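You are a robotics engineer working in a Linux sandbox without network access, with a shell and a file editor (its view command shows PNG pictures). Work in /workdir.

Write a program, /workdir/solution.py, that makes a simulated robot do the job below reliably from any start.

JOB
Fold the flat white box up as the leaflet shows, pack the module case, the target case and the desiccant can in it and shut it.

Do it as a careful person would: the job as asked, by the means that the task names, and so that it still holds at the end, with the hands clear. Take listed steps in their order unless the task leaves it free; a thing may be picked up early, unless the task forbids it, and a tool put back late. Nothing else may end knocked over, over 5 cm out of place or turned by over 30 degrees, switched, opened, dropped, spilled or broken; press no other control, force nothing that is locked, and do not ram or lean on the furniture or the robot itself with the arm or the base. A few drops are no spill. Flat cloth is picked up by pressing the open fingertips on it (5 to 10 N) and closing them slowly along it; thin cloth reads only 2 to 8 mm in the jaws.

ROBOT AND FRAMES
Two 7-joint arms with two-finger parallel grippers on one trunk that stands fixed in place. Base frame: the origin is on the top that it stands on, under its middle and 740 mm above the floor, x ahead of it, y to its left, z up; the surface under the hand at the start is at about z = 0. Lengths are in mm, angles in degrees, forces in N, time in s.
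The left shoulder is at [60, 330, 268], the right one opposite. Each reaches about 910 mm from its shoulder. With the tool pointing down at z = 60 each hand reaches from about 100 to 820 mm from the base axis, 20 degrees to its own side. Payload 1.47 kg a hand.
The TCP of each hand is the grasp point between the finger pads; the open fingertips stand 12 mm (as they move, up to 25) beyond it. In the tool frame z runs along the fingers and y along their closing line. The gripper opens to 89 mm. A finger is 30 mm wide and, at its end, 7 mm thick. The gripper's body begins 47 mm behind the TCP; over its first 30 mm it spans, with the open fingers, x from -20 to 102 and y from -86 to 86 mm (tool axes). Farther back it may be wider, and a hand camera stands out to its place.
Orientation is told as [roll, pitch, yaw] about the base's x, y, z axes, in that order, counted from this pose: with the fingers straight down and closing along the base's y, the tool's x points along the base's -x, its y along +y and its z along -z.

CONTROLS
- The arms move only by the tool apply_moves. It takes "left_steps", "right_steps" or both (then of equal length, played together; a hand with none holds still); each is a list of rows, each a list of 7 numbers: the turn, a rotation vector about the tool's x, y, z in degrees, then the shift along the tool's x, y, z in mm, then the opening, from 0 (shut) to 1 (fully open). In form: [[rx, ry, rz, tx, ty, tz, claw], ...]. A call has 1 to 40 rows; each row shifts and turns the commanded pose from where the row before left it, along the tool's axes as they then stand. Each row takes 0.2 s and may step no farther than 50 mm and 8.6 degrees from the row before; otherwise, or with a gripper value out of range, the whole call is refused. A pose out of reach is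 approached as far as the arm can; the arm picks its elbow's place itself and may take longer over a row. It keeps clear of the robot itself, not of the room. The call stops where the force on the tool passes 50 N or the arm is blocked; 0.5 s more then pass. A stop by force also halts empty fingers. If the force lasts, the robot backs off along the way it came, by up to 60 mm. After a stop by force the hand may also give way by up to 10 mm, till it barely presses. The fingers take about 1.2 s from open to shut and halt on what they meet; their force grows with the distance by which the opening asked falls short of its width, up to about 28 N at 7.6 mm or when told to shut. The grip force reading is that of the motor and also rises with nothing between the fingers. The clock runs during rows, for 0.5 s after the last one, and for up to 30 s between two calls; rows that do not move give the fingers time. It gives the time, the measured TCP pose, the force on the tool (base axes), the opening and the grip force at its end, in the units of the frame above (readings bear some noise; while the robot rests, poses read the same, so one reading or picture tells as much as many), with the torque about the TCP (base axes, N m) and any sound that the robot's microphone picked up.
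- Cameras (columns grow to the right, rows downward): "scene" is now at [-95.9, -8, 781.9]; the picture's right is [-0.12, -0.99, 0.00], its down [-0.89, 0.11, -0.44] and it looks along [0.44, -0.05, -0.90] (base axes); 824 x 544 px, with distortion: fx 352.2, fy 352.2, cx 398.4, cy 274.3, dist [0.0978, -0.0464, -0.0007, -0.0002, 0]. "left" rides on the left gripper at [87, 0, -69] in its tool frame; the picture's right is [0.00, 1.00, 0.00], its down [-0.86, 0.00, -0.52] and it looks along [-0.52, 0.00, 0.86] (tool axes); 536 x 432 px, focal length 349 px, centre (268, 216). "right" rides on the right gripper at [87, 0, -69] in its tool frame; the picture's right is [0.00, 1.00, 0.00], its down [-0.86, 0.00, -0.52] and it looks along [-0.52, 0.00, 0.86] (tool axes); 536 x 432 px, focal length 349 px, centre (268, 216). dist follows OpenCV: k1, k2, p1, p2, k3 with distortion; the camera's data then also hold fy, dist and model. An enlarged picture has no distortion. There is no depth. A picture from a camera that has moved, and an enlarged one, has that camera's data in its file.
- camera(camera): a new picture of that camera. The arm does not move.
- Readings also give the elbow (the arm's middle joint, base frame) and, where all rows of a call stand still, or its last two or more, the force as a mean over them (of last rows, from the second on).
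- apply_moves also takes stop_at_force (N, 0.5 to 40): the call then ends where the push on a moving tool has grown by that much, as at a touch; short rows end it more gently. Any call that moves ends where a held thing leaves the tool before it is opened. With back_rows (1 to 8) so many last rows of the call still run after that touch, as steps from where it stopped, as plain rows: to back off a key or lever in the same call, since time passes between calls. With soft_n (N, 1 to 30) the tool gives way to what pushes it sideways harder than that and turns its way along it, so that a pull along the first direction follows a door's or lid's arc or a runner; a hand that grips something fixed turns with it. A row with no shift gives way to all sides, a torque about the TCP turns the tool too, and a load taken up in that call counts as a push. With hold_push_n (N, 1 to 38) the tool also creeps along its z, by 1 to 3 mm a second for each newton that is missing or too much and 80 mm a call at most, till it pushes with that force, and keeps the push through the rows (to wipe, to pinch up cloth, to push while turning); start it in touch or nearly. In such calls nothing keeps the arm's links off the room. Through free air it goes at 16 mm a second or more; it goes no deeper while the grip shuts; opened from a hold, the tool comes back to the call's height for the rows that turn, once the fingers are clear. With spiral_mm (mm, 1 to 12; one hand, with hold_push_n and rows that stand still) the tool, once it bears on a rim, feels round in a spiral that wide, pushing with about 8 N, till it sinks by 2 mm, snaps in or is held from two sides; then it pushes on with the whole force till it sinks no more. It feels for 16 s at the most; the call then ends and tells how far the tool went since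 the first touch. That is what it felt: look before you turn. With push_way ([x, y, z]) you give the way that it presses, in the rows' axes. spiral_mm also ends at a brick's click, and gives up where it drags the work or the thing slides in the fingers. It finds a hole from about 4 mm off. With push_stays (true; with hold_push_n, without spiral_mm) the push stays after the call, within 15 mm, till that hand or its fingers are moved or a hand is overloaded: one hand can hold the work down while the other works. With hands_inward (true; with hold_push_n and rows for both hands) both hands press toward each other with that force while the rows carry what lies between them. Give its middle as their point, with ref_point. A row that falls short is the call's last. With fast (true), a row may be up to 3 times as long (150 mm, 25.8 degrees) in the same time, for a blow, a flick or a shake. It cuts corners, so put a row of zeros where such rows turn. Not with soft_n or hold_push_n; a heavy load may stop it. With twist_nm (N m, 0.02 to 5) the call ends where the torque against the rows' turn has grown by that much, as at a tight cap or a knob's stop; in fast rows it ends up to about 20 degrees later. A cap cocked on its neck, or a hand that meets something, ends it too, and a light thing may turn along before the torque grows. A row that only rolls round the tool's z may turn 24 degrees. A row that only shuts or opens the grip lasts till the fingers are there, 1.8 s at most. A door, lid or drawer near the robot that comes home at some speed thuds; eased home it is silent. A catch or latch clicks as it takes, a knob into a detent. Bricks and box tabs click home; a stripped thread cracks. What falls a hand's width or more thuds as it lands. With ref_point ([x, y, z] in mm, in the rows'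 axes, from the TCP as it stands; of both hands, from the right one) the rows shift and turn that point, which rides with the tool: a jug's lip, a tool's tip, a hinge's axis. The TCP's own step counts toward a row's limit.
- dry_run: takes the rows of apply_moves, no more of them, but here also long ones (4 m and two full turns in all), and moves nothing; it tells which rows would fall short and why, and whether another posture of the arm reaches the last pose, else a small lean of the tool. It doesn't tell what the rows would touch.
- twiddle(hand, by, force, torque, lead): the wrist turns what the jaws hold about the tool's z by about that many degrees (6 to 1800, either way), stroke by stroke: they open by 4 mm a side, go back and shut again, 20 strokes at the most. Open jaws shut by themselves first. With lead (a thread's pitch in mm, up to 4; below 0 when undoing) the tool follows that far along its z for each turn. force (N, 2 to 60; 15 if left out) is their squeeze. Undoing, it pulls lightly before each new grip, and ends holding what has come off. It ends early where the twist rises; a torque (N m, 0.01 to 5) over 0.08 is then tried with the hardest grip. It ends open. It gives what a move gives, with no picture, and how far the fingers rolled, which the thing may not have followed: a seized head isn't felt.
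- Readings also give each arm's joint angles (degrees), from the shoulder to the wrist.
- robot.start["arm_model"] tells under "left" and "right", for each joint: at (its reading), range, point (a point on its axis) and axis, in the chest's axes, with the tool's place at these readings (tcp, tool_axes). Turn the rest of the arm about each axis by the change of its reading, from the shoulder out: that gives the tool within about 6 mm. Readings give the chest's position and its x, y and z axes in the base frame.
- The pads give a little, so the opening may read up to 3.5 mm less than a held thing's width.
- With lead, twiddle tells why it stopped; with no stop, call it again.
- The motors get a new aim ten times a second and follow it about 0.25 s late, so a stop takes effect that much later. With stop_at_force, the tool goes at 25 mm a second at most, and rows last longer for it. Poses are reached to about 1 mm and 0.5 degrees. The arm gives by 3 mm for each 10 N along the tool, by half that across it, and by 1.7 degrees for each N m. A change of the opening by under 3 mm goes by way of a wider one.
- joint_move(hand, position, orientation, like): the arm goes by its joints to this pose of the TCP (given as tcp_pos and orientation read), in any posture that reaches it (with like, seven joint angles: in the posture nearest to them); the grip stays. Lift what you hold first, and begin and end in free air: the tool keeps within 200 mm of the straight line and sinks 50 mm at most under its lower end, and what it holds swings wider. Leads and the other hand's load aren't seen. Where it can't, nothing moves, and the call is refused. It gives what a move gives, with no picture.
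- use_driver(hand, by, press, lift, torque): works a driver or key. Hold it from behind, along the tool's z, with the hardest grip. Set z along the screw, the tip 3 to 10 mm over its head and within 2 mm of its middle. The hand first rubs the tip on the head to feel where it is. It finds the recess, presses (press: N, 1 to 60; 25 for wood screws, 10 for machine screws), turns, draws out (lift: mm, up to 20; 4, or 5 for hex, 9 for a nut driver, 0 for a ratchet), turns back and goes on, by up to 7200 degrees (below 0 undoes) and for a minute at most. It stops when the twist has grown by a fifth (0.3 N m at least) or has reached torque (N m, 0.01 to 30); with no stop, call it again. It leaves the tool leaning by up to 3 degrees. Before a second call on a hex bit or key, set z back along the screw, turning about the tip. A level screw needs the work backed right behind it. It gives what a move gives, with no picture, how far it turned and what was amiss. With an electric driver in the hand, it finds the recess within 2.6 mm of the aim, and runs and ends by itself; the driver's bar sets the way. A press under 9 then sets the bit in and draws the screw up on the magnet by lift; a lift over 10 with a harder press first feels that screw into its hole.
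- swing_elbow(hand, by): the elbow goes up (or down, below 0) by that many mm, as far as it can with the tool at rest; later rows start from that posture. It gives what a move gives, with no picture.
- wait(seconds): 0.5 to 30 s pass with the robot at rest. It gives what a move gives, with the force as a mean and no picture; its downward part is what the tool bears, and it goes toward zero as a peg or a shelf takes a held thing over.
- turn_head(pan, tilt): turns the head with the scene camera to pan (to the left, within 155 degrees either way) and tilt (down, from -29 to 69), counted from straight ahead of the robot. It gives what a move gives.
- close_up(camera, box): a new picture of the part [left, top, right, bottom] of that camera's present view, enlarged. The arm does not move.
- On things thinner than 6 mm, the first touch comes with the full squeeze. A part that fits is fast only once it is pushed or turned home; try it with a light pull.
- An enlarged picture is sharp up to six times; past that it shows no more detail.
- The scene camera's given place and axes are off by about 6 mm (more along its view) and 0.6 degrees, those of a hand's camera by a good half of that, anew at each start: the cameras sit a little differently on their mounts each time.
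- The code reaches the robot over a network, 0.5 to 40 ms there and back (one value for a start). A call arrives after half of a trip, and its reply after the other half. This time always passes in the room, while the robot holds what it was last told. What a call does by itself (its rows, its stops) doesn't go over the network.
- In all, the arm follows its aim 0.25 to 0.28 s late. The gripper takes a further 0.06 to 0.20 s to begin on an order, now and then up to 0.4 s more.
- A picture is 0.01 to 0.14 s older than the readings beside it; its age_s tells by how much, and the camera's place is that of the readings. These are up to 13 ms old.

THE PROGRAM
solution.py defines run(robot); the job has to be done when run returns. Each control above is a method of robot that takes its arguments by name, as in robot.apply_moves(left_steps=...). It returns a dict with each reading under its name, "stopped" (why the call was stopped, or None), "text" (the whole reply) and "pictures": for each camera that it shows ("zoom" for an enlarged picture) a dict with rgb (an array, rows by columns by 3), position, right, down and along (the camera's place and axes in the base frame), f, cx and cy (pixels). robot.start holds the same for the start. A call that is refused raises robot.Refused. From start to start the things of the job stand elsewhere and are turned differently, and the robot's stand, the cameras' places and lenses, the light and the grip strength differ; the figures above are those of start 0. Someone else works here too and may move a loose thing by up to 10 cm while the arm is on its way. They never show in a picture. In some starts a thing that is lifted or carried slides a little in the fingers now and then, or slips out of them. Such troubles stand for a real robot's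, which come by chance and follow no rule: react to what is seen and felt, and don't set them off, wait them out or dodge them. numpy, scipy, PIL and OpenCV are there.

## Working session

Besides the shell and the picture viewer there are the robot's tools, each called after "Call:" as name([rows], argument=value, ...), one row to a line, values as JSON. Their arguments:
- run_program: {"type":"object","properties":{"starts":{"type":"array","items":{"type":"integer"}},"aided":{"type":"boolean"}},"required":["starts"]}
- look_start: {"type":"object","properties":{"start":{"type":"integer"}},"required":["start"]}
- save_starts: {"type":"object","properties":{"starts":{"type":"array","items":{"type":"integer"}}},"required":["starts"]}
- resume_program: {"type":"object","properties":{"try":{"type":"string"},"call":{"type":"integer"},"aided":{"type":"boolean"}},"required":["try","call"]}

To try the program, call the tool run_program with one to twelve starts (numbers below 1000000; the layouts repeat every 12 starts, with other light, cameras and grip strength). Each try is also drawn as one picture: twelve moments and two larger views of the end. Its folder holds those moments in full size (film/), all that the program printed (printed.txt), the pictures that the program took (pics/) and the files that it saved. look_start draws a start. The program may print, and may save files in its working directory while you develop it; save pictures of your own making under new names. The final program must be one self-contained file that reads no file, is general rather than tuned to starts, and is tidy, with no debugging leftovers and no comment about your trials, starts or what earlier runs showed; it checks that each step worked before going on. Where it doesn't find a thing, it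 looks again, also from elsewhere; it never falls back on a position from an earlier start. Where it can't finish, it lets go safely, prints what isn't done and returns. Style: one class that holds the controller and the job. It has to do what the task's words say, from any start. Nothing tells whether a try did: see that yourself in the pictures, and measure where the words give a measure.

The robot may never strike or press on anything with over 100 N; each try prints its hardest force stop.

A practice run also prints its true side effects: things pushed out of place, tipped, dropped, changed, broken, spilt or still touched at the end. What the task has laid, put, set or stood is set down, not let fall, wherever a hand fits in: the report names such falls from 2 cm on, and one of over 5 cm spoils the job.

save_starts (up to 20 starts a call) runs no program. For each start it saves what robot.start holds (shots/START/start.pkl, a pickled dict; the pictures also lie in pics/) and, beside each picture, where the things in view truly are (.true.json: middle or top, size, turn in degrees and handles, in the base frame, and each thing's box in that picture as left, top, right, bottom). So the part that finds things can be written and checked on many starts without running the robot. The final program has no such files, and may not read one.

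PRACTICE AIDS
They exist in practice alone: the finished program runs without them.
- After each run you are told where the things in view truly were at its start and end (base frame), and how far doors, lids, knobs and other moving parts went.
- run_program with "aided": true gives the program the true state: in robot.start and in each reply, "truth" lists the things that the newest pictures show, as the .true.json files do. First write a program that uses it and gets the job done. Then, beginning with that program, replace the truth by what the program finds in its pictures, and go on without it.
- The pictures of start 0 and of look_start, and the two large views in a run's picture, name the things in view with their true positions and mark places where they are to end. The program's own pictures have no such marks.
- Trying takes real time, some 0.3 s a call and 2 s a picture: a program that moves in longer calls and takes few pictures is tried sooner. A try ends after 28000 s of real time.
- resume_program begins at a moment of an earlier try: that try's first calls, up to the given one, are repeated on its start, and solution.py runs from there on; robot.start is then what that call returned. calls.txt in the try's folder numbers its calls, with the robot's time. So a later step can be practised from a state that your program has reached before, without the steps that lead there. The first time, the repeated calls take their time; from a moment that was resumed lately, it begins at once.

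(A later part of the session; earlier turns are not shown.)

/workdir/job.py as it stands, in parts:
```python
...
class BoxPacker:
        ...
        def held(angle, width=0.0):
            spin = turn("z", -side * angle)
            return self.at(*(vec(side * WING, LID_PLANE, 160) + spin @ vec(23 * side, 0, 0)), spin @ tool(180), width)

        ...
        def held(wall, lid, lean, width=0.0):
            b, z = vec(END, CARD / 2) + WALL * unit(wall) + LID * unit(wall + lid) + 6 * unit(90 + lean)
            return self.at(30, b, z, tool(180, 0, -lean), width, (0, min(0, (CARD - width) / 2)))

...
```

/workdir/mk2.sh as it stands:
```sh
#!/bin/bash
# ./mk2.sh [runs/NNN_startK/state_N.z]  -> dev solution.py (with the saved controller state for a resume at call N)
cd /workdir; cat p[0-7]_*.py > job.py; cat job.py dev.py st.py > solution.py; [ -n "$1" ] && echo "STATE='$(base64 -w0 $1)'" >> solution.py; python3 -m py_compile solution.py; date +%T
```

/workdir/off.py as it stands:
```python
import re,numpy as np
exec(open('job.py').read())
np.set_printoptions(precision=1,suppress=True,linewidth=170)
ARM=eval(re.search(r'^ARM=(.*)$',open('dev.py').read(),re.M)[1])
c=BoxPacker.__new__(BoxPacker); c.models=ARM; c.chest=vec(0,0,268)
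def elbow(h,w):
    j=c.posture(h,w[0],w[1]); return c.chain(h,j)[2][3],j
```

```bash
cd /workdir && cat p4_rest.py p5_pack.py
```

```text
    # ---------------------------------------------------------------- the front wall

    def crease_roll(self):
        """Bends the inner wall up, as a handle to raise the front wall by."""
        hand, spot = "right", self.edge_spot(vec(0, -END - WALL), vec(0, -1), 180)
        self.hold_blank("left", 28)
        if self.flat_front:
            self.lift_panel(hand, spot, 43, 7.5, 70)
            self.flat_front = False
        self.travel(hand, spot(52, 2), 0)
        self.move(hand, *[spot(*p) for p in ((30, 9), (14, 7), (6, 8), (0, 9), (-8, 10.5))], step=3)
        self.note("low", hand)
        if self.force(hand) @ self.axes[:, 1] > -2:
            raise Failure("the inner wall did not bend")
        self.call("wait", seconds=4)
        self.move(hand, spot(25, 20), spot(30, 60), step=10)

    def raise_front(self):
        hand, spot = "right", self.edge_spot(vec(0, -END), vec(0, -1), 180)
        self.hold_blank("left", 28)
        self.travel(hand, self.at(0, -121, 56, tool(180), 50), 0)
        self.move(hand, self.at(0, -122, 24, tool(180), 50), step=10)
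        self.grip(hand, 5)
        self.pinch(hand, CARD, "the inner wall")
        lifts = [self.at(0, *vec(-END, CARD / 2) + WALL * unit(180 - 5 * lean) + 22 * unit(90 - lean),
                         tool(180, 0, lean)) for lean in (4, 8, 12)]
        self.move(hand, *lifts, step=4, angle=2)
        self.note("raise", hand)
        self.grip(hand, 50)
        self.move(hand, self.at(0, -100, 76, tool(180), 50), spot(WALL + 12, 70), step=10)
        self.push_over(hand, spot, 96, 5)

    def astride(self, far, near):
        """The waypoint that puts the fingertips' outer edges at these two (a, z) over the back ears."""
        span, (a, z) = vec(*far) - near, (vec(*far) + near) / 2
        return self.at(a, EAR + 5, z, tool(270, -heading(span)), min(OPEN, np.linalg.norm(span) - 2 * PLATE))

    def hold_sides(self):
        """Presses both back ears down, one after the other, which draws the sides upright."""
        hand = "left"
        self.travel(hand, self.astride((55, 56), (-46, 62)))
        self.move(hand, self.astride((55, 40), (-46, 46)), step=5)
        self.move(hand, self.astride((47, 31), (-53.7, 41)), step=2)
        self.note("first", hand)
        self.move(hand, self.astride((47, 31), (-53.7, 39)), self.astride((47, 31), (-46, 30.5)), step=0.8)
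        self.note("second", hand)
        self.move(hand, *[self.aim[hand]] * 3, hold_push_n=5, push_stays=True)
        self.note("held", hand)
        if self.where(hand)[2] < 22:
            raise Failure("the fingers missed the back ears")

    def outer_pad(self, b, z, lean, width):
        """The waypoint with the tip of the front-side finger's pad at (b, z), the wrist leaning to the front."""
        return self.at(0, b, z, tool(180, 0, -lean), width, (0, width / 2))

    def roll_in(self):
        """Rolls the inner wall over the front ears and ends with both walls between the fingers."""
        hand, outer = "right", self.outer_pad
        self.travel(hand, outer(-160, 50, 10, 33))
        if self.holder:
            self.unpin("left")
        self.hold_sides()
        self.move(hand, outer(-150, 50, 22, 33), step=15)
        self.move(hand, outer(-117, 45, 25, 33), outer(-97, 30, 25, 33), outer(-85, 31, 25, 33),
                  outer(-84, 29, 12, 31), outer(-83, 26, 0, 28), step=3, angle=2.5)
        self.note("rolling", hand)
        self.move(hand, outer(-83, 20, 0, 23), outer(-83, 15, 0, 19), outer(-83, 7, 0, 22), step=1.5)
        self.pinch(hand, 20, "the rolled wall", 12)

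    def lock_front(self):
        """Rolls the inner wall in and draws it on till its tabs drop into their slots."""
        hand = "right"
        self.roll_in()
        self.grip("left", 50)
        self.unpin("left")
        self.pin("left", 0, 25, tool(180, 0, 20), 30)
        for _ in range(9):
            self.move(hand, self.shifted(hand, self.axes @ vec(0, -3, 0.7)), step=1)
            if self.state[hand + "_width"] < 11:
                break
        self.note(f"pull {_}", hand)
        self.move(hand, self.pose(hand) + (0.0,), step=4)
        self.grip(hand, 30)
        self.call("wait", seconds=1.5)
        self.move(hand, self.shifted(hand, 50 * UP))
        self.unpin("left")
        self.park("left")
        if not self.shows_mat(self.locate(), (-50, -END - 9, RIM), (50, -END - 9, RIM)):
            raise Failure("the front wall did not lock")
        self.tray = True

    # ---------------------------------------------------------------- the lid

    def hold_front(self, x, y):
        """Takes the tray by its front wall, slides it square to (x, y) and keeps hold of it."""
        hand = "right"
        self.travel(hand, self.at(0, -EAR, 55, tool(180), 34), 80)
        self.check_in_place()
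        if self.feel(hand, self.at(0, -EAR, 30, tool(180), 34), force=5, step=5):
            raise Failure("the fingers did not go over the front wall")
        self.move(hand, self.at(0, -EAR, 8, tool(180), 34), step=10)
        self.pinch(hand, 3 * CARD, "the front wall")
        self.box = vec(x, y, 0)
        self.move(hand, self.at(0, -EAR, 8.5, tool(180)), step=8, angle=3)
        self.note("slid", hand)

    def let_go(self):
        self.grip("right", 30)
        self.move("right", self.shifted("right", 45 * UP))

    def slide_tray(self, x, y):
        """Sees to it that the tray stands square at (x, y), and gives a view of it there."""
        for _ in range(4):
            if np.linalg.norm(self.box[:2] - (x, y)) > 12 or abs(heading(self.axes[:, 0])) > 4:
                self.hold_front(x, y)
                self.let_go()
            view = self.locate()
            if np.linalg.norm(self.box[:2] - (x, y)) <= 12 and abs(heading(self.axes[:, 0])) <= 4:
                return view
        raise Failure("the tray could not be slid into place")

    def crease_back(self):
        """Tips the tray up over its back crease while the lid lies on the table."""
        hand = "right"

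        def tipped(angle):
            place = vec(0, END, CARD / 2) + turn("x", -angle) @ vec(0, -EAR - END, 6)
            return self.at(*place, tool(180, 0, angle + min(3, angle / 3)))

        self.hold_front(*self.work[:2] + LID_SHIFT)
        self.move(hand, *map(tipped, (3, 6, 10, 14, 18, 22, 26, 32, 40, 46, 52, 58)), step=7, angle=3)
        self.note("tipped", hand)
        self.call("wait", seconds=4)
        self.move(hand, *map(tipped, range(54, -1, -6)), step=12, angle=4)
        self.note("back", hand)
        if self.state[hand + "_width"] < 2 * CARD:
            raise Failure("the tray slipped from the fingers")
        self.let_go()

    def fetch_lid(self, dwell=0):
        """Hooks the rear finger behind the leaning lid and draws it upright."""
        hand = "left"

        def pad(angle, out, rise):
            b, z = LID_TOP * unit(angle) + (END + out, rise)
            return self.at(45, b, z, tool(180), 50, (0, -25))

        if not self.holder:
            self.slide_tray(*self.work[:2] + LID_SHIFT)
            self.pin("right", 0, -35, tool(180, 0, -12), 22)
        self.travel(hand, pad(22, 8, -15), 210)
        self.move(hand, *[pad(angle, 2, -15) for angle in range(25, 90, 8)], step=14)
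        if dwell:
            self.move(hand, pad(98, 2, -15), step=10)
            self.call("wait", seconds=dwell)
            self.move(hand, pad(89, 2, -15), step=10)
        self.note("fetched", hand)

    def behind_lid(self, a, z, width=50.0):
        return self.at(a, LID_PLANE + 1.5, z, tool(180), width, (0, -width / 2))

    def bend_wing(self, side):
        hand = "left"

        def held(angle, width=0.0):
            spin = turn("z", -side * angle)
            return self.at(*(vec(side * WING, LID_PLANE, 160) + spin @ vec(23 * side, 0, 0)), spin @ tool(180), width)

        self.fetch_lid(4 * (side > 0))
        beside = [self.behind_lid(side * a, z) for a, z in ((68, 207), (82, 185), (92, 160), (105.5, 160))]
        self.move(hand, *beside, step=12)
        self.move(hand, held(0, 6), step=4)
        self.pinch(hand, CARD, "the wing")
        self.move(hand, *map(held, np.linspace(14, 100, 7)), angle=6)
        self.note("twist", hand)
        self.call("wait", seconds=4)
        self.move(hand, held(85), held(65), angle=6)
        self.grip(hand, 25)
        self.move(hand, self.shifted(hand, 50 * UP))

    def hem_wing(self, side):
        hand = "left"

        def astride(rear, front, z):
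            span = vec(*front) - (rear, 0)
            width = np.linalg.norm(span)
            axes = tool(180 + side * (90 - heading(span)))
            return self.at(side * (WING + rear), LID_PLANE + 1.5, z, axes, width, (-side * HALF_FINGER, -width / 2))

        self.fetch_lid()
        self.move(hand, astride(-22, (20, 38), 207), step=12)
        self.move(hand, astride(-12, (28, 35), 190), astride(-10, (30, 32), 160), step=6)
        round_tip = (-10, (24, 17)), (-10, (12, 22)), (-12, (0, 25)), (-16, (-14, 21)), (-24, (-24, 10))
        for rear, front in round_tip:
            self.move(hand, astride(rear, front, 160), step=2, angle=4)
        self.pinch(hand, 2 * CARD, "the doubled wing", 2)
        self.call("wait", seconds=4)
        self.move(hand, astride(-16, (-14, 50), 160), step=3)
        self.move(hand, astride(-26, (-26, 50), 207), step=10)

    def bend_flap(self):
        hand = "left"

        def held(wall, lid, lean, width=0.0):
            b, z = vec(END, CARD / 2) + WALL * unit(wall) + LID * unit(wall + lid) + 6 * unit(90 + lean)
            return self.at(30, b, z, tool(180, 0, -lean), width, (0, min(0, (CARD - width) / 2)))

        if not self.holder:
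            self.fetch_lid()
        self.move(hand, self.behind_lid(30, 207), self.behind_lid(30, 199), step=12)
        self.move(hand, held(83, 7, 0, 6), step=4)
        self.pinch(hand, CARD, "the flap")
        self.move(hand, held(69, 7, 10), held(55, 7, 21), held(41, 7, 32), held(28, 5, 44), step=10)
        self.note("flap", hand)
        self.call("wait", seconds=4)
        if self.state[hand + "_width"] < 1:
            raise Failure("the flap slipped from the fingers")
        self.move(hand, held(40, 3, 17), step=10)
        self.grip(hand, 40)
        self.move(hand, self.shifted(hand, -45 * self.aim[hand][1][:, 2]))
        self.park(hand, 200)
        self.unpin("right")

    # ---------------------------------------------------------------- the things

    def find(self, name):
        """Looks for the thing where it last was, and then all over the table."""
        base = self.shoulder("right")[:2]
        out = self.things[name][:2] - base + (30, 0)
        above = base + out * np.clip(np.linalg.norm(out), 290, 500) / np.linalg.norm(out)
        for spot in [(*above, 300, 180 + heading(out) / 2)] + SURVEY[1:] + SURVEY[:1]:
            pose = self.spot(self.look_from(*spot), name)
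            if pose is not None:
                self.things[name] = pose
                return
            self.give_way()
        raise Failure(f"the {name} was not found")

    def grasp(self, name, yaw, lean, lift=0.0):
        """The waypoint with the open fingers round the thing, or so far above it; lean is toward the camera."""
        axes, width = turn("z", yaw) @ tool(0, -lean), THINGS[name]["size"][1]
        tips = vec(*self.things[name][:2], 5.5 + 13.5 * abs(unit(lean)[1]) + lift)
        return tips - tip_length(width) * axes[:, 2], axes, width + 22

    def approach(self, name):
        """The yaw and the lean at which the hand has the most room to take the thing."""
        room, choices = self.room(but=name), []
        for spin, lean in product(range(0, 360, 15 if name == "desiccant can" else 180), (0, 10, -10, -20, -30)):
            yaw = self.things[name][2] + spin
            place, axes, width = waypoint = self.grasp(name, yaw, lean)
            fingers = placed(rectangle(2 * HALF_FINGER, width + 2 * BAR), (*self.things[name][:2], yaw))
            housing = place + np.array([(-55, 0, -100), (0, -70, -50), (0, 70, -50)]) @ axes.T
            gap = min(self.margin("right", waypoint)[0], room[cells(fingers)].min() + 20,
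                      min(self.leaflet[cells(housing[:, :2])]) + 15, 25)
            choices.append((gap - (0.1 * lean if lean >= 0 else 5 - 0.2 * lean), spin, lean))
        self.note(f"approach {name} {self.things[name]} {np.array(max(choices))}")
        return max(choices)[1:]

    def pick(self, name):
        """Takes the thing, after a last look from close above it, and gives the hand's yaw and lean."""
        hand = "right"
        for _ in range(4):
            spin, lean = self.approach(name)
            yaw = self.things[name][2] + spin
            self.travel(hand, self.grasp(name, yaw, lean, 60), 120)
            pose = self.spot(self.snapshot(hand), name)
            if pose is not None and np.linalg.norm(pose[:2] - self.things[name][:2]) < 20:
                if name != "desiccant can":
                    yaw += (pose[2] - yaw + 90) % 180 - 90
                self.things[name] = pose
                self.move(hand, self.grasp(name, yaw, lean, 32), step=12)
                if not self.feel(hand, self.grasp(name, yaw, lean), force=4, step=4):
                    self.pinch(hand, THINGS[name]["size"][1] - 1, "the " + name, 4)
                    self.load = name, pose, yaw, lean
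                    return yaw, lean
            self.find(name)
        raise Failure(f"the {name} could not be taken")

    def set_down(self, name, yaw, lean, floor=0.0):
        """Lowers the thing till it stands at its place, and lets go."""
        hand = "right"
        self.move(hand, self.grasp(name, yaw, lean, floor + 12)[:2] + (0.0,), step=8, laden=True)
        self.feel(hand, self.grasp(name, yaw, lean, floor - 5)[:2] + (0.0,))
        self.note("set", hand)
        self.load = None
        self.grip(hand, THINGS[name]["size"][1] + 9)
        self.move(hand, self.shifted(hand, 55 * UP))

    def free_place(self, points, wish, room, allowed=True):
        """The place nearest to the wish at which a thing with this outline has room."""
        places = TABLE[::2, ::2][np.broadcast_to(allowed, TABLE.shape[:2])[::2, ::2]]
        places = places[np.linalg.norm(places - wish, axis=1) < 400]
        lack = np.maximum(0, -room[cells(places[:, None] + points)].min(1))
        return places[np.argmin(np.linalg.norm(places - wish, axis=1) + 20 * lack)]

    def set_aside(self, name):
        """Moves the thing to a free place that is out of the way and easy to reach."""
        yaw, lean = self.pick(name)
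        pose, (length, width, _) = self.things[name], THINGS[name]["size"]
        base = self.shoulder("right")[:2]
        handy = (np.linalg.norm(TABLE - base, axis=2) > 275) & (TABLE[..., 0] > 200) & (self.leaflet > 90)
        corners = placed(rectangle(length, width), (0, 0, pose[2]))
        points = np.linspace(corners, np.roll(corners, 1, axis=0), 5).reshape(-1, 2)
        room = np.minimum(self.room(but=name) - 22, self.work_room() - 20)
        place = self.free_place(points, base + 300 * unit(heading(pose[:2] - base)), room, handy)
        swing = heading(place - base) - heading(pose[:2] - base)
        self.things[name], yaw = vec(*place, pose[2] + swing), yaw + swing
        self.note(f"aside {place}")
        goal = self.grasp(name, yaw, lean, 33)[:2] + (0.0,)
        self.travel("right", goal, goal[0][2], laden=True)
        self.set_down(name, yaw, lean)

    def work_room(self):
        """For each cell of the table, how far it is from the room that the folding takes."""
        return distance_to(covered(placed(rectangle(290, 510) + (0, 65), self.work)))

    def clear_space(self):
        """Chooses the work place and takes the things to be packed out of it."""
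        points = np.vstack([along_edges(*both(FRONT_EDGE + SIDE_EDGE + LID_EDGE))[0][::4],
                            [(150, 0), (132, -110), (132, 110), (-15, -182), (15, -182)]])
        self.work = vec(*self.free_place(points, WORK, distance_to(self.taken) - 5), 0)
        self.note(f"work {self.work}")
        for name in THINGS:
            if self.work_room()[self.footprint(name)].min() < 5:
                self.set_aside(name)

    def packed(self, view, name):
        """Whether the view shows the thing lying on the tray's floor, clear of the ways of the wings and the flap."""
        pose = self.spot(view, name, CARD)
        if pose is None:
            return False
        self.things[name] = pose
        corners = (placed(rectangle(*THINGS[name]["size"][:2]), pose) - self.box[:2]) @ self.axes[:2, :2]
        self.note(f"{name} at {corners.mean(0)} {pose[2]:.0f}")
        return np.all(np.abs(corners - (0, 6)) < (78, 71))

    def put_in(self, name):
        hand, base = "right", self.shoulder("right")[:2]
        if self.approach(name)[1] < 0:
            self.set_aside(name)
        yaw, lean = self.pick(name)
        for place, turned, lift in ((base + 290 * unit(heading(self.things[name][:2] - base)), yaw, 33),
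                                    (placed((36, -150), self.box), self.box[2] + 90, 48),
                                    (placed(THINGS[name]["home"], self.box), self.box[2] + 90, 48)):
            self.things[name] = vec(*place, turned)
            goal = self.grasp(name, turned, lean, lift)[:2] + (0.0,)
            self.travel(hand, goal, goal[0][2] - lift + 33, laden=True)
        self.check_in_place()
        self.set_down(name, turned, lean, CARD)

    def pack(self):
        for _ in range(len(THINGS) + 3):
            view = self.slide_tray(*PACKING)
            missing = [name for name in THINGS if not self.packed(view, name)]
            if not missing:
                return
            self.put_in(missing[0])
        raise Failure(f"the {missing[0]} does not lie in the tray")
```

```bash
cd /workdir && cat p6_shut.py p7_run.py dev.py mock.py mock_st.py
```

```text
    # ---------------------------------------------------------------- shutting

    def shut(self):
        back, front = "left", "right"

        def behind(angle):
            b, z = (WALL + LID) * unit(angle) + (END + BAR + 2, -20)
            return self.at(45, b, z, tool(180))

        def on_lid(gap, along, lean=0.0, width=0.0, a=0.0):
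            b, z = vec(END, WALL + CARD / 2) + along * unit(180 - gap) + CARD / 2 * unit(90 - gap)
            return self.at(a, b, z, tool(180, 0, lean), width, (0, width / 2 + PLATE * (gap > lean)))

        def astride(lean, b=84.5):
            return self.at(0, b, 31, tool(180, 0, lean), OPEN, (0, -OPEN / 2))

        def guide(b, z=49.5, lean=10.0):
            return self.at(15, b, z, tool(90, 0, -lean), 0, (-HALF_FINGER, 0))

        self.hold_front(*PACKING)
        self.travel(back, behind(28), 190)
        self.move(back, *map(behind, range(32, 90, 8)), step=12)
        self.note("upright", back)
        self.move(back, on_lid(80, 130, 5, a=45), on_lid(70, 130, 12, a=45), on_lid(62, 130, 16, a=45), step=8)
        self.note("broken", back)
        self.grip(front, 20)
        self.move(front, self.at(0, -EAR, 48, tool(180), 20), self.at(0, -120, 55, tool(180, 0, -10)), step=10)
        self.travel(front, guide(-95, 20, 20), 70)
        self.move(front, guide(-83.5, 20, 20), step=4)
        self.note("stop", front)
        for gap in (52, 45, 38):
            self.move(back, on_lid(gap, 130, 16, a=gap - 20), step=8)
            self.note("over", back)
        self.move(back, on_lid(28, 90, 18, 50), on_lid(20, 66, 22, OPEN), astride(19, 95), step=8)
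        self.move(back, astride(18.5), step=3)
        self.note("backed", back)
        self.move(front, guide(-100, 30, 20), guide(-105), step=8)
        for b in (-75, -64):
            self.move(front, guide(b), step=3)
            self.note("guide", front, back)
        for lean in (15, 13, 11):
            self.move(back, astride(lean), angle=1)
            self.note("tuck", front, back)
        for b in (-68, -72, -85):
            self.move(front, guide(b), step=3)
            self.note("off", front, back)
        self.move(front, guide(-85, 76), guide(-40, 76), step=12)
        self.move(front, guide(-40, 56), step=4)
        self.note("second", front, back)
        self.move(back, self.shifted(back, 40 * UP + 15 * self.axes[:, 1]), step=8)
        self.move(front, guide(-40, 47), step=1.5)
        self.note("down", front)
        self.call("wait", seconds=6)
        self.move(front, guide(-40, 70), step=6)
        self.park(back)
        view = self.look_from(*self.above_box(55, -60), 300)
        self.note(f"shut {self.shows_mat(view, (-50, -END - 9, RIM), (50, -END - 9, RIM))}")
        self.park(front)

    # ---------------------------------------------------------------- the job

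    def withdraw(self):
        """Puts back what is being carried, lets go of everything and brings both hands clear."""
        self.holder = None
        self.settle(*HANDS)
        if self.load and self.state["right_width"] > 15:
            name, pose, yaw, lean = self.load
            self.things[name] = pose
            with suppress(Failure):
                self.travel("right", self.grasp(name, yaw, lean, 33)[:2] + (0.0,), 78)
                self.set_down(name, yaw, lean)
        self.load = None
        for hand in HANDS:
            with suppress(Failure):
                if 1 < self.state[hand + "_width"] < 70:
                    self.grip(hand, self.state[hand + "_width"] + 16)
                self.move(hand, self.shifted(hand, 45 * UP), step=12)
        for hand in 2 * sorted(HANDS, key=lambda h: -self.aim[h][0][0]):
            with suppress(Failure):
                self.park(hand, self.aim[hand][0][2])

    def attempt(self, step, *args):
        """Does a step; if it goes wrong, lets go, finds the box again and begins the step anew."""
        for tried in range(TRIES):
            try:
                if tried and self.work is not None:
                    self.locate()
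                return step(*args)
            except (Failure, self.robot.Refused) as trouble:
                self.note(f"TROUBLE {str(trouble)[:90]}", *HANDS)
                self.withdraw()
                if tried == TRIES - 1:
                    raise Failure(str(trouble)) from trouble

    def run(self):
        stages = {
            "finding the box and the things to pack": [(self.survey,), (self.clear_space,)],
            "folding the sides up": [(self.fold_sides,)],
            "folding the ears in": [(self.fold_ears, 1), (self.fold_ears, -1)],
            "raising the front wall": [(self.crease_roll,), (self.raise_front,)],
            "locking the front wall": [(self.lock_front,)],
            "raising the lid": [(self.crease_back,)],
            "folding the wings and the flap": [(self.bend_wing, 1), (self.hem_wing, 1), (self.bend_wing, -1),
                                               (self.hem_wing, -1), (self.bend_flap,)],
            "packing": [(self.pack,)],
            "shutting the box": [(self.shut,)],
        }
        for done, steps in enumerate(stages.values()):
            try:
                for step in steps:
                    self.attempt(*step)
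            except Failure as trouble:
                print(f"Stopped because {trouble}. Not done: {', '.join(list(stages)[done:])}.")
                return
        print("The box is folded, packed and shut.")

import builtins,pickle,zlib,base64,traceback
np.set_printoptions(precision=1,suppress=True,linewidth=170)
_log=open('log.txt','w')
def log(*a,**k): builtins.print(*a,**k,file=_log,flush=True)
AB={'left side':'LS','right side':'RS','left front ear':'LF','right front ear':'RF','left back ear':'LB','right back ear':'RB','front wall':'FW','wall top':'WT','inner wall':'IW','back wall':'BW','lid':'LID','left lid wing':'LW','right lid wing':'RW','lid flap':'FL'}
ARM={'left': {'at': [32.08, -10.85, 6.61, 109.83, 1.21, 80.94, -141.62], 'range': [[-175.0, 175.0], [-116.0, 118.0], [-175.0, 175.0], [-3.0, 181.0], [-175.0, 175.0], [-95.0, 178.0], [-175.0, 175.0]], 'point': [[60.0, 330.0, 0.0], [60.0, 330.0, 0.0], [13.3, 359.3, 287.8], [53.4, 327.0, 297.6], [327.1, 108.1, 320.3], [327.1, 108.1, 320.3], [386.7, 60.9, 223.3]], 'axis': [[0.0, 0.0, -1.0], [0.5312, 0.8473, 0.0], [0.1595, -0.1, -0.9821], [0.6234, 0.7816, 0.0217], [-0.7742, 0.6131, 0.1572], [0.6209, 0.7839, 0.0008], [-0.0007, -0.0005, 1.0]], 'slides': [False, False, False, False, False, False, False], 'tcp': [386.9, 61.0, 73.5], 'tool_axes': [[-1.0, 0.0, -0.0007], [0.0, 1.0, 0.0005], [0.0007, 0.0005, -1.0]]}, 'right': {'at': [-64.3, -13.72, 41.06, 111.21, 9.11, 79.35, 154.26], 'range': [[-175.0, 175.0], [-116.0, 118.0], [-175.0, 175.0], [-3.0, 181.0], [-175.0, 175.0], [-95.0, 178.0], [-175.0, 175.0]], 'point': [[60.0, -330.0, 0.0], [60.0, -330.0, 0.0], [29.9, -267.4, 284.7], [77.6, -287.1, 294.1], [398.8, -428.5, 306.0], [398.8, -428.5, 306.0], [467.3, -461.5, 209.0]], 'axis': [[0.0, 0.0, 1.0], [0.9011, 0.4337, 0.0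], [-0.1028, 0.2137, 0.9715], [0.4027, 0.902, -0.1557], [0.8851, -0.4271, -0.1848], [0.4346, 0.9006, -0.0001], [-0.0001, -0.0001, -1.0]], 'slides': [False, False, False, False, False, False, False], 'tcp': [467.3, -461.5, 59.2], 'tool_axes': [[-1.0, 0.0003, 0.0001], [0.0003, 1.0, -0.0001], [-0.0001, -0.0001, -1.0]]}}
DEV={'left':0,'right':0}
class Dev(BoxPacker):
    show=list(AB.values())
    def __init__(s,robot,n=0):
        s.n=n; s.truth=robot.start.get('truth') or []
        robot.start.setdefault('arm_model',ARM); robot.start.setdefault('chest position',[0,0,268])
        super().__init__(robot)
        for h in HANDS:
            if s.state[h+'_finger_force']>10: s.aim[h]=s.aim[h][:2]+(0.0,)
    def call(s,name,**k):
        r=super().call(name,**k); s.n+=1; s.truth=r.get('truth') or s.truth
        x=[l for l in r['text'].split('\n') if l.strip() and not l.startswith(('left_','right_','time_s','chest','head pan','left joints allow','right joints allow','stops so far'))]
        if 'left_elbow' in r and name!='camera':
            if r['left_elbow'][1]>418: log(f'  <{s.n}> ELBOW',r['left_elbow'])
            for h in HANDS:
                d=np.linalg.norm(s.body(h,s.pose(h)+(0,))[0]-r[h+'_elbow'])
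                if abs(d-DEV[h])>45: DEV[h]=d; log(f'  <{s.n}> swing {h} {d:.0f}',s.pose(h)[0],r[h+'_joint angles'])
        if x and name not in('camera','close_up') and 'as was asked' not in x[0]: log(f'  <{s.n}>',' | '.join(x).replace('(the readings are from after the stop); the commanded pose is now the measured one','')[:200])
        return r
    def move_both(s,paths,*a,**k):
        r=super().move_both(paths,*a,**k)
        if r and 'short' in r: log(f'  <{s.n}> SHORT',[(h,s.pose(h)[0]-paths[h][-1][0],s.state[h+'_joint angles']) for h in paths])
        return r
    def parts(s):
        T={t['name'][15:]:t for t in s.truth if t['name'].startswith('flat')}
        if 'back wall' not in T and 'lid' in T and s.box is not None:
            p=s.axes.T@(vec(*T['lid']['pivot'])-vec(*s.box[:2],0)); T['back wall']={'now':heading((p[1]-END,p[2]-1.6))}
        return T
    def note(s,tag,*hands):
        T=s.parts()
        log(f"[{s.n} {s.state['time_s']:.0f}s] {tag}",*[f"{h[0]} at{s.where(h)} F{s.axes.T@s.force(h)} w{s.state[h+'_width']}" for h in hands if s.box is not None],*(['|',' '.join(f"{a}={T[k]['now']:.0f}" for k,a in AB.items() if k in T and abs(T[k]['now'])>1.5 and a in s.show),*[a+'?' for k,a in AB.items() if k not in T and a in s.show],*(([int(x) for x in T['']['centre']],T['']['yaw'],T['']['tilt']) if '' in T else ())] if T else []))
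    def snap(s,tag='',b=30,size=230):
        if not hasattr(s,'scene'): s.scene=s.robot.start['pictures'].get('scene') or s.call('camera',camera='scene')['pictures']['scene']
        c=s.scene; d=vec(*s.box[:2],0)+s.axes@vec(0,b,30)-c['position']; z=d@c['along']
        x,y=c['cx']+c['f']*(d@c['right'])/z,c['cy']+c['f']*(d@c['down'])/z; r=c['f']*size/z
        s.call('close_up',camera='scene',box=[int(max(0,x-r)),int(max(0,y-r*.66)),int(min(824,x+r)),int(min(544,y+r*.66))]); s.note('snap '+tag)
    def attempt(s,step,*a,**k):
        s.save(); s.note(f"STEP {getattr(step,'__name__','')} {a}"); return super().attempt(step,*a,**k)
    def save(s):
        d={k:v for k,v in s.__dict__.items() if k not in('robot','state','truth','scene','leaflet')}
        if s.leaflet is not None: d['leaflet']=s.leaflet<0
        open(f'state_{s.n}.z','wb').write(zlib.compress(pickle.dumps(d)))
    def load(s,text):
        s.__dict__.update(pickle.loads(zlib.decompress(base64.b64decode(text)))); s.leaflet=distance_to(s.leaflet); return s
def run(robot):
    c=Dev(robot)
    if 'STATE' in globals(): c.load(STATE)
    try: stage(c)
    except Failure as e: log('FAIL',e)
    except Exception: log(traceback.format_exc())
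    c.save(); log('END',c.n)
from off import *
from see0 import truth
import pickle,sys,inspect
class Fake:
    class Refused(Exception): pass
    def __init__(s):
        s.p={'left':(vec(387,61,341),tool(0)),'right':(vec(467,-461,327),tool(0))}; s.w={h:89 for h in HANDS}; s.start=s.rep(); s.start.update({'arm_model':ARM,'chest position':[0,0,268]}); s.worst={}; s.t=0; s.n=0; s.B={}
    def rep(s):
        r=dict(stopped=None,text='heard: click')
        for h in HANDS: r.update({h+'_tcp_pos':list(s.p[h][0]),h+'_orientation':Rotation.from_matrix(s.p[h][1]@DOWN).as_euler('xyz',degrees=True),h+'_width':s.w[h],h+'_force':[0,0,30]})
        return r
    def apply_moves(s,left_steps=None,right_steps=None,**k):
        S={h:r for h,r in zip(HANDS,(left_steps,right_steps)) if r}; s.n+=1; s.t+=.5
        where='/'.join([f.function for f in inspect.stack(0)[1:] if f.function not in('call','move','move_both','travel','<module>','attempt','<lambda>','run')][:2][::-1])
        for i in range(len(next(iter(S.values())))):
            s.t+=.2
            for h in S:
                r=vec(*S[h][i]); p,A=s.p[h]; assert np.linalg.norm(r[:3])<8.6 and np.linalg.norm(r[3:6])<50
                s.p[h]=(p+A@r[3:6],A@Rotation.from_rotvec(r[:3],degrees=True).as_matrix()); s.w[h]=r[6]*89
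            if s.c.leaflet is None: continue
            for h in HANDS:
                if h in s.B and np.abs(s.B[h][0]-s.p[h][0]).max()+200*np.abs(s.B[h][1]-s.p[h][1]).max()<12: continue
                p,A=s.p[h]; w=(p,A,0); e,b=s.c.body(h,w); s.B[h]=(p,A,b); wr=p-WRIST*A[:,2]-s.c.shoulder(h); W=s.w[h]/2
                pts=p+np.array([(102,0,-62),(-55,0,-100)]+[(x,y*q,z) for q in(1,-1) for x,y,z in((15,W+6,24),(-15,W+6,24),(0,W+13,16),(0,W+42,-50))])@A.T
                m=dict(elbow=420-e[1],r=np.hypot(*wr[:2])-232,mast=cdist(b,MAST).min()-80,stop=172-abs(s.c.bearing(h,w)[0]-heading(wr)-180),leaf=min(s.c.leaflet[cells(pts[:,:2])]+8+.5*pts[:,2]))
                if len(s.B)==2: m['arms']=cdist(s.B['left'][2],s.B['right'][2]).min()-120
                for q,v in m.items():
                    key=(where,h[0],q)
                    if v<min(0,s.worst.get(key,(0,))[0]): s.worst[key]=(round(v),p.round())
        return s.rep()
    def wait(s,seconds): s.t+=seconds; return s.rep()
    def joint_move(s,hand,position,orientation,like): s.p[hand]=(vec(*position),turn('xyz',orientation)@DOWN); return s.rep()
class M(BoxPacker):
    def note(s,*a): pass
    def snapshot(s,h): return None
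    def survey(s):
        for h,p,A in (("left", ASIDE, tool(PARK["left"][1])), ("right", (370, 150, 340), tool(180))): s.jump(h,vec(*p),A)
        V=[]
        for p in pickle.load(open(f'runs/051_start{s.k}/P.pkl','rb')):
            s.call=lambda *a,**k:{'pictures':{p['hand']:p}}; V.append(BoxPacker.snapshot(s,p['hand']))
        del s.call
        s.box,_=BoxPacker.fit_box(s,V[4:],truth(s.k)[0],True); s.things={n:s.spot_in(V[1:5],n) for n in THINGS}
        if s.k==3: s.things['desiccant can']=vec(185,-421,0)
        s.chart(V); s.calibrate('right')
    def search_box(s,v): return s.box
    def fit_box(s,v,p,calibrate=False): return s.box,1
    def check_in_place(s): pass
    def expect(s,*a): pass
    def spot(s,v,n,*a): return BoxPacker.spot(s,v,n) if v else s.things[n].copy()
    def pinch(s,h,t,*a): s.grip(h,0); s.robot.w[h]=s.state[h+'_width']=t
    def attempt(s,f,*a): return f(*a)
    def feel(s,h,w,force=2,step=1): s.move(h,w,step=min(5,step)); return force==2
    def force(s,h): return vec(*5*unit(heading(s.aim[h][0][:2]-s.box[:2])),30)
    def fold_angle(s,v,e,a): e(80); return 80
    def shows_mat(s,*a): return True
exec(open('mock_st.py').read())
for k in map(int,sys.argv[1:]):
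    r=Fake(); c=r.c=M(r); c.k=k; stage(c)
    print(k,'calls',r.n,'t',round(r.t))
    for key,v in r.worst.items():
        if v[0]<-1: print('   ',*key,*v)
def stage(c): c.run()
```

```bash
cd /workdir && sed -i "s/s.chart(V); s.calibrate('right')/s.chart(V); s.calibrate('right',[])/" mock.py && cat off.py && (time python3 mock.py 0 1 2>&1 | tail -40)
```

```text
import re,numpy as np
exec(open('job.py').read())
np.set_printoptions(precision=1,suppress=True,linewidth=170)
ARM=eval(re.search(r'^ARM=(.*)$',open('dev.py').read(),re.M)[1])
c=BoxPacker.__new__(BoxPacker); c.models=ARM; c.chest=vec(0,0,268)
def elbow(h,w):
    j=c.posture(h,w[0],w[1]); return c.chain(h,j)[2][3],j
Stopped because the tray slipped from the fingers. Not done: raising the lid, folding the wings and the flap, packing, shutting the box.
0 calls 239 t 500
    lock_front/roll_in r r -35 [ 224. -128.   79.]
Stopped because the tray slipped from the fingers. Not done: raising the lid, folding the wings and the flap, packing, shutting the box.
1 calls 221 t 460
    lock_front/roll_in r r -18 [ 244. -128.   79.]
real	0m15.551s
user	0m14.698s
sys	0m0.874s
```

```bash
cd /workdir && python3 - <<'E'
s=open('mock.py').read()
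s=s.replace("s.w[h]=r[6]*89","s.w[h]=r[6]*89 if r[6]>0 or not s.held.get(h) else s.w[h]; s.held[h]=s.held.get(h) and r[6]==0")
s=s.replace("s.n=0; s.B={}","s.n=0; s.B={}; s.held={}")
s=s.replace("s.robot.w[h]=s.state[h+'_width']=t","s.robot.w[h]=s.state[h+'_width']=t; s.robot.held[h]=True")
open('mock.py','w').write(s)
E
(python3 mock.py 0 1 2 3 4 5 > m1.txt 2>&1 &  python3 mock.py 6 7 8 9 10 11 > m2.txt 2>&1; wait); cat m1.txt m2.txt
```

```text
The box is folded, packed and shut.
0 calls 428 t 851
    lock_front/roll_in r r -35 [ 224. -128.   79.]
    stage/bend_wing l arms -9 [315.  -5. 184.]
    stage/bend_wing l stop -2 [157.  -5. 184.]
    hem_wing/fetch_lid l elbow -3 [192.  61. 226.]
The box is folded, packed and shut.
1 calls 410 t 810
    lock_front/roll_in r r -18 [ 244. -128.   79.]
    stage/bend_wing l arms -9 [335.  -5. 184.]
    put_in/pick r leaf -5 [ 471. -189.  192.]
The box is folded, packed and shut.
2 calls 427 t 843
    lock_front/roll_in r r -18 [ 244. -128.   79.]
    stage/bend_wing l arms -9 [335.  -5. 184.]
The box is folded, packed and shut.
3 calls 435 t 852
    lock_front/roll_in r r -18 [ 244. -128.   79.]
    stage/bend_wing l arms -9 [335.  -5. 184.]
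The box is folded, packed and shut.
4 calls 416 t 822
    lock_front/roll_in r r -18 [ 244. -128.   79.]
    stage/bend_wing l arms -9 [335.  -5. 184.]
The box is folded, packed and shut.
5 calls 412 t 813
    raise_side/pin l mast -2 [109.  99.  57.]
    lock_front/roll_in r r -18 [ 244. -128.   79.]
    stage/bend_wing l arms -9 [335.  -5. 184.]
The box is folded, packed and shut.
6 calls 414 t 818
    lock_front/roll_in r r -18 [ 244. -128.   79.]
    stage/bend_wing l arms -9 [335.  -5. 184.]
The box is folded, packed and shut.
7 calls 420 t 828
    carry/feel r mast -10 [131. -38.  47.]
    bring_in/carry r mast -3 [131. -39.  55.]
    lock_front/roll_in r r -18 [ 244. -128.   79.]
    stage/bend_wing l arms -9 [335.  -5. 184.]
The box is folded, packed and shut.
8 calls 444 t 875
    lock_front/roll_in r r -18 [ 244. -128.   79.]
    stage/bend_wing l arms -9 [335.  -5. 184.]
The box is folded, packed and shut.
9 calls 416 t 812
    lock_front/roll_in r r -14 [ 248. -128.   79.]
    stage/bend_wing l arms -9 [339.  -5. 184.]
    set_aside/pick r r -7 [ 317. -330.  152.]
The box is folded, packed and shut.
10 calls 451 t 888
    lock_front/roll_in r r -14 [ 248. -128.   79.]
    stage/bend_wing l arms -9 [339.  -5. 184.]
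The box is folded, packed and shut.
11 calls 406 t 801
    raise_side/lift_panel l mast -2 [100. -50.  28.]
    lock_front/roll_in r r -25 [ 240. -136.   79.]
    stage/bend_wing l arms -9 [331. -13. 184.]
```

```bash
cd /workdir && cat st.py && ./mk2.sh
```

```text
def stage(c): c.run()
18:40:57
```

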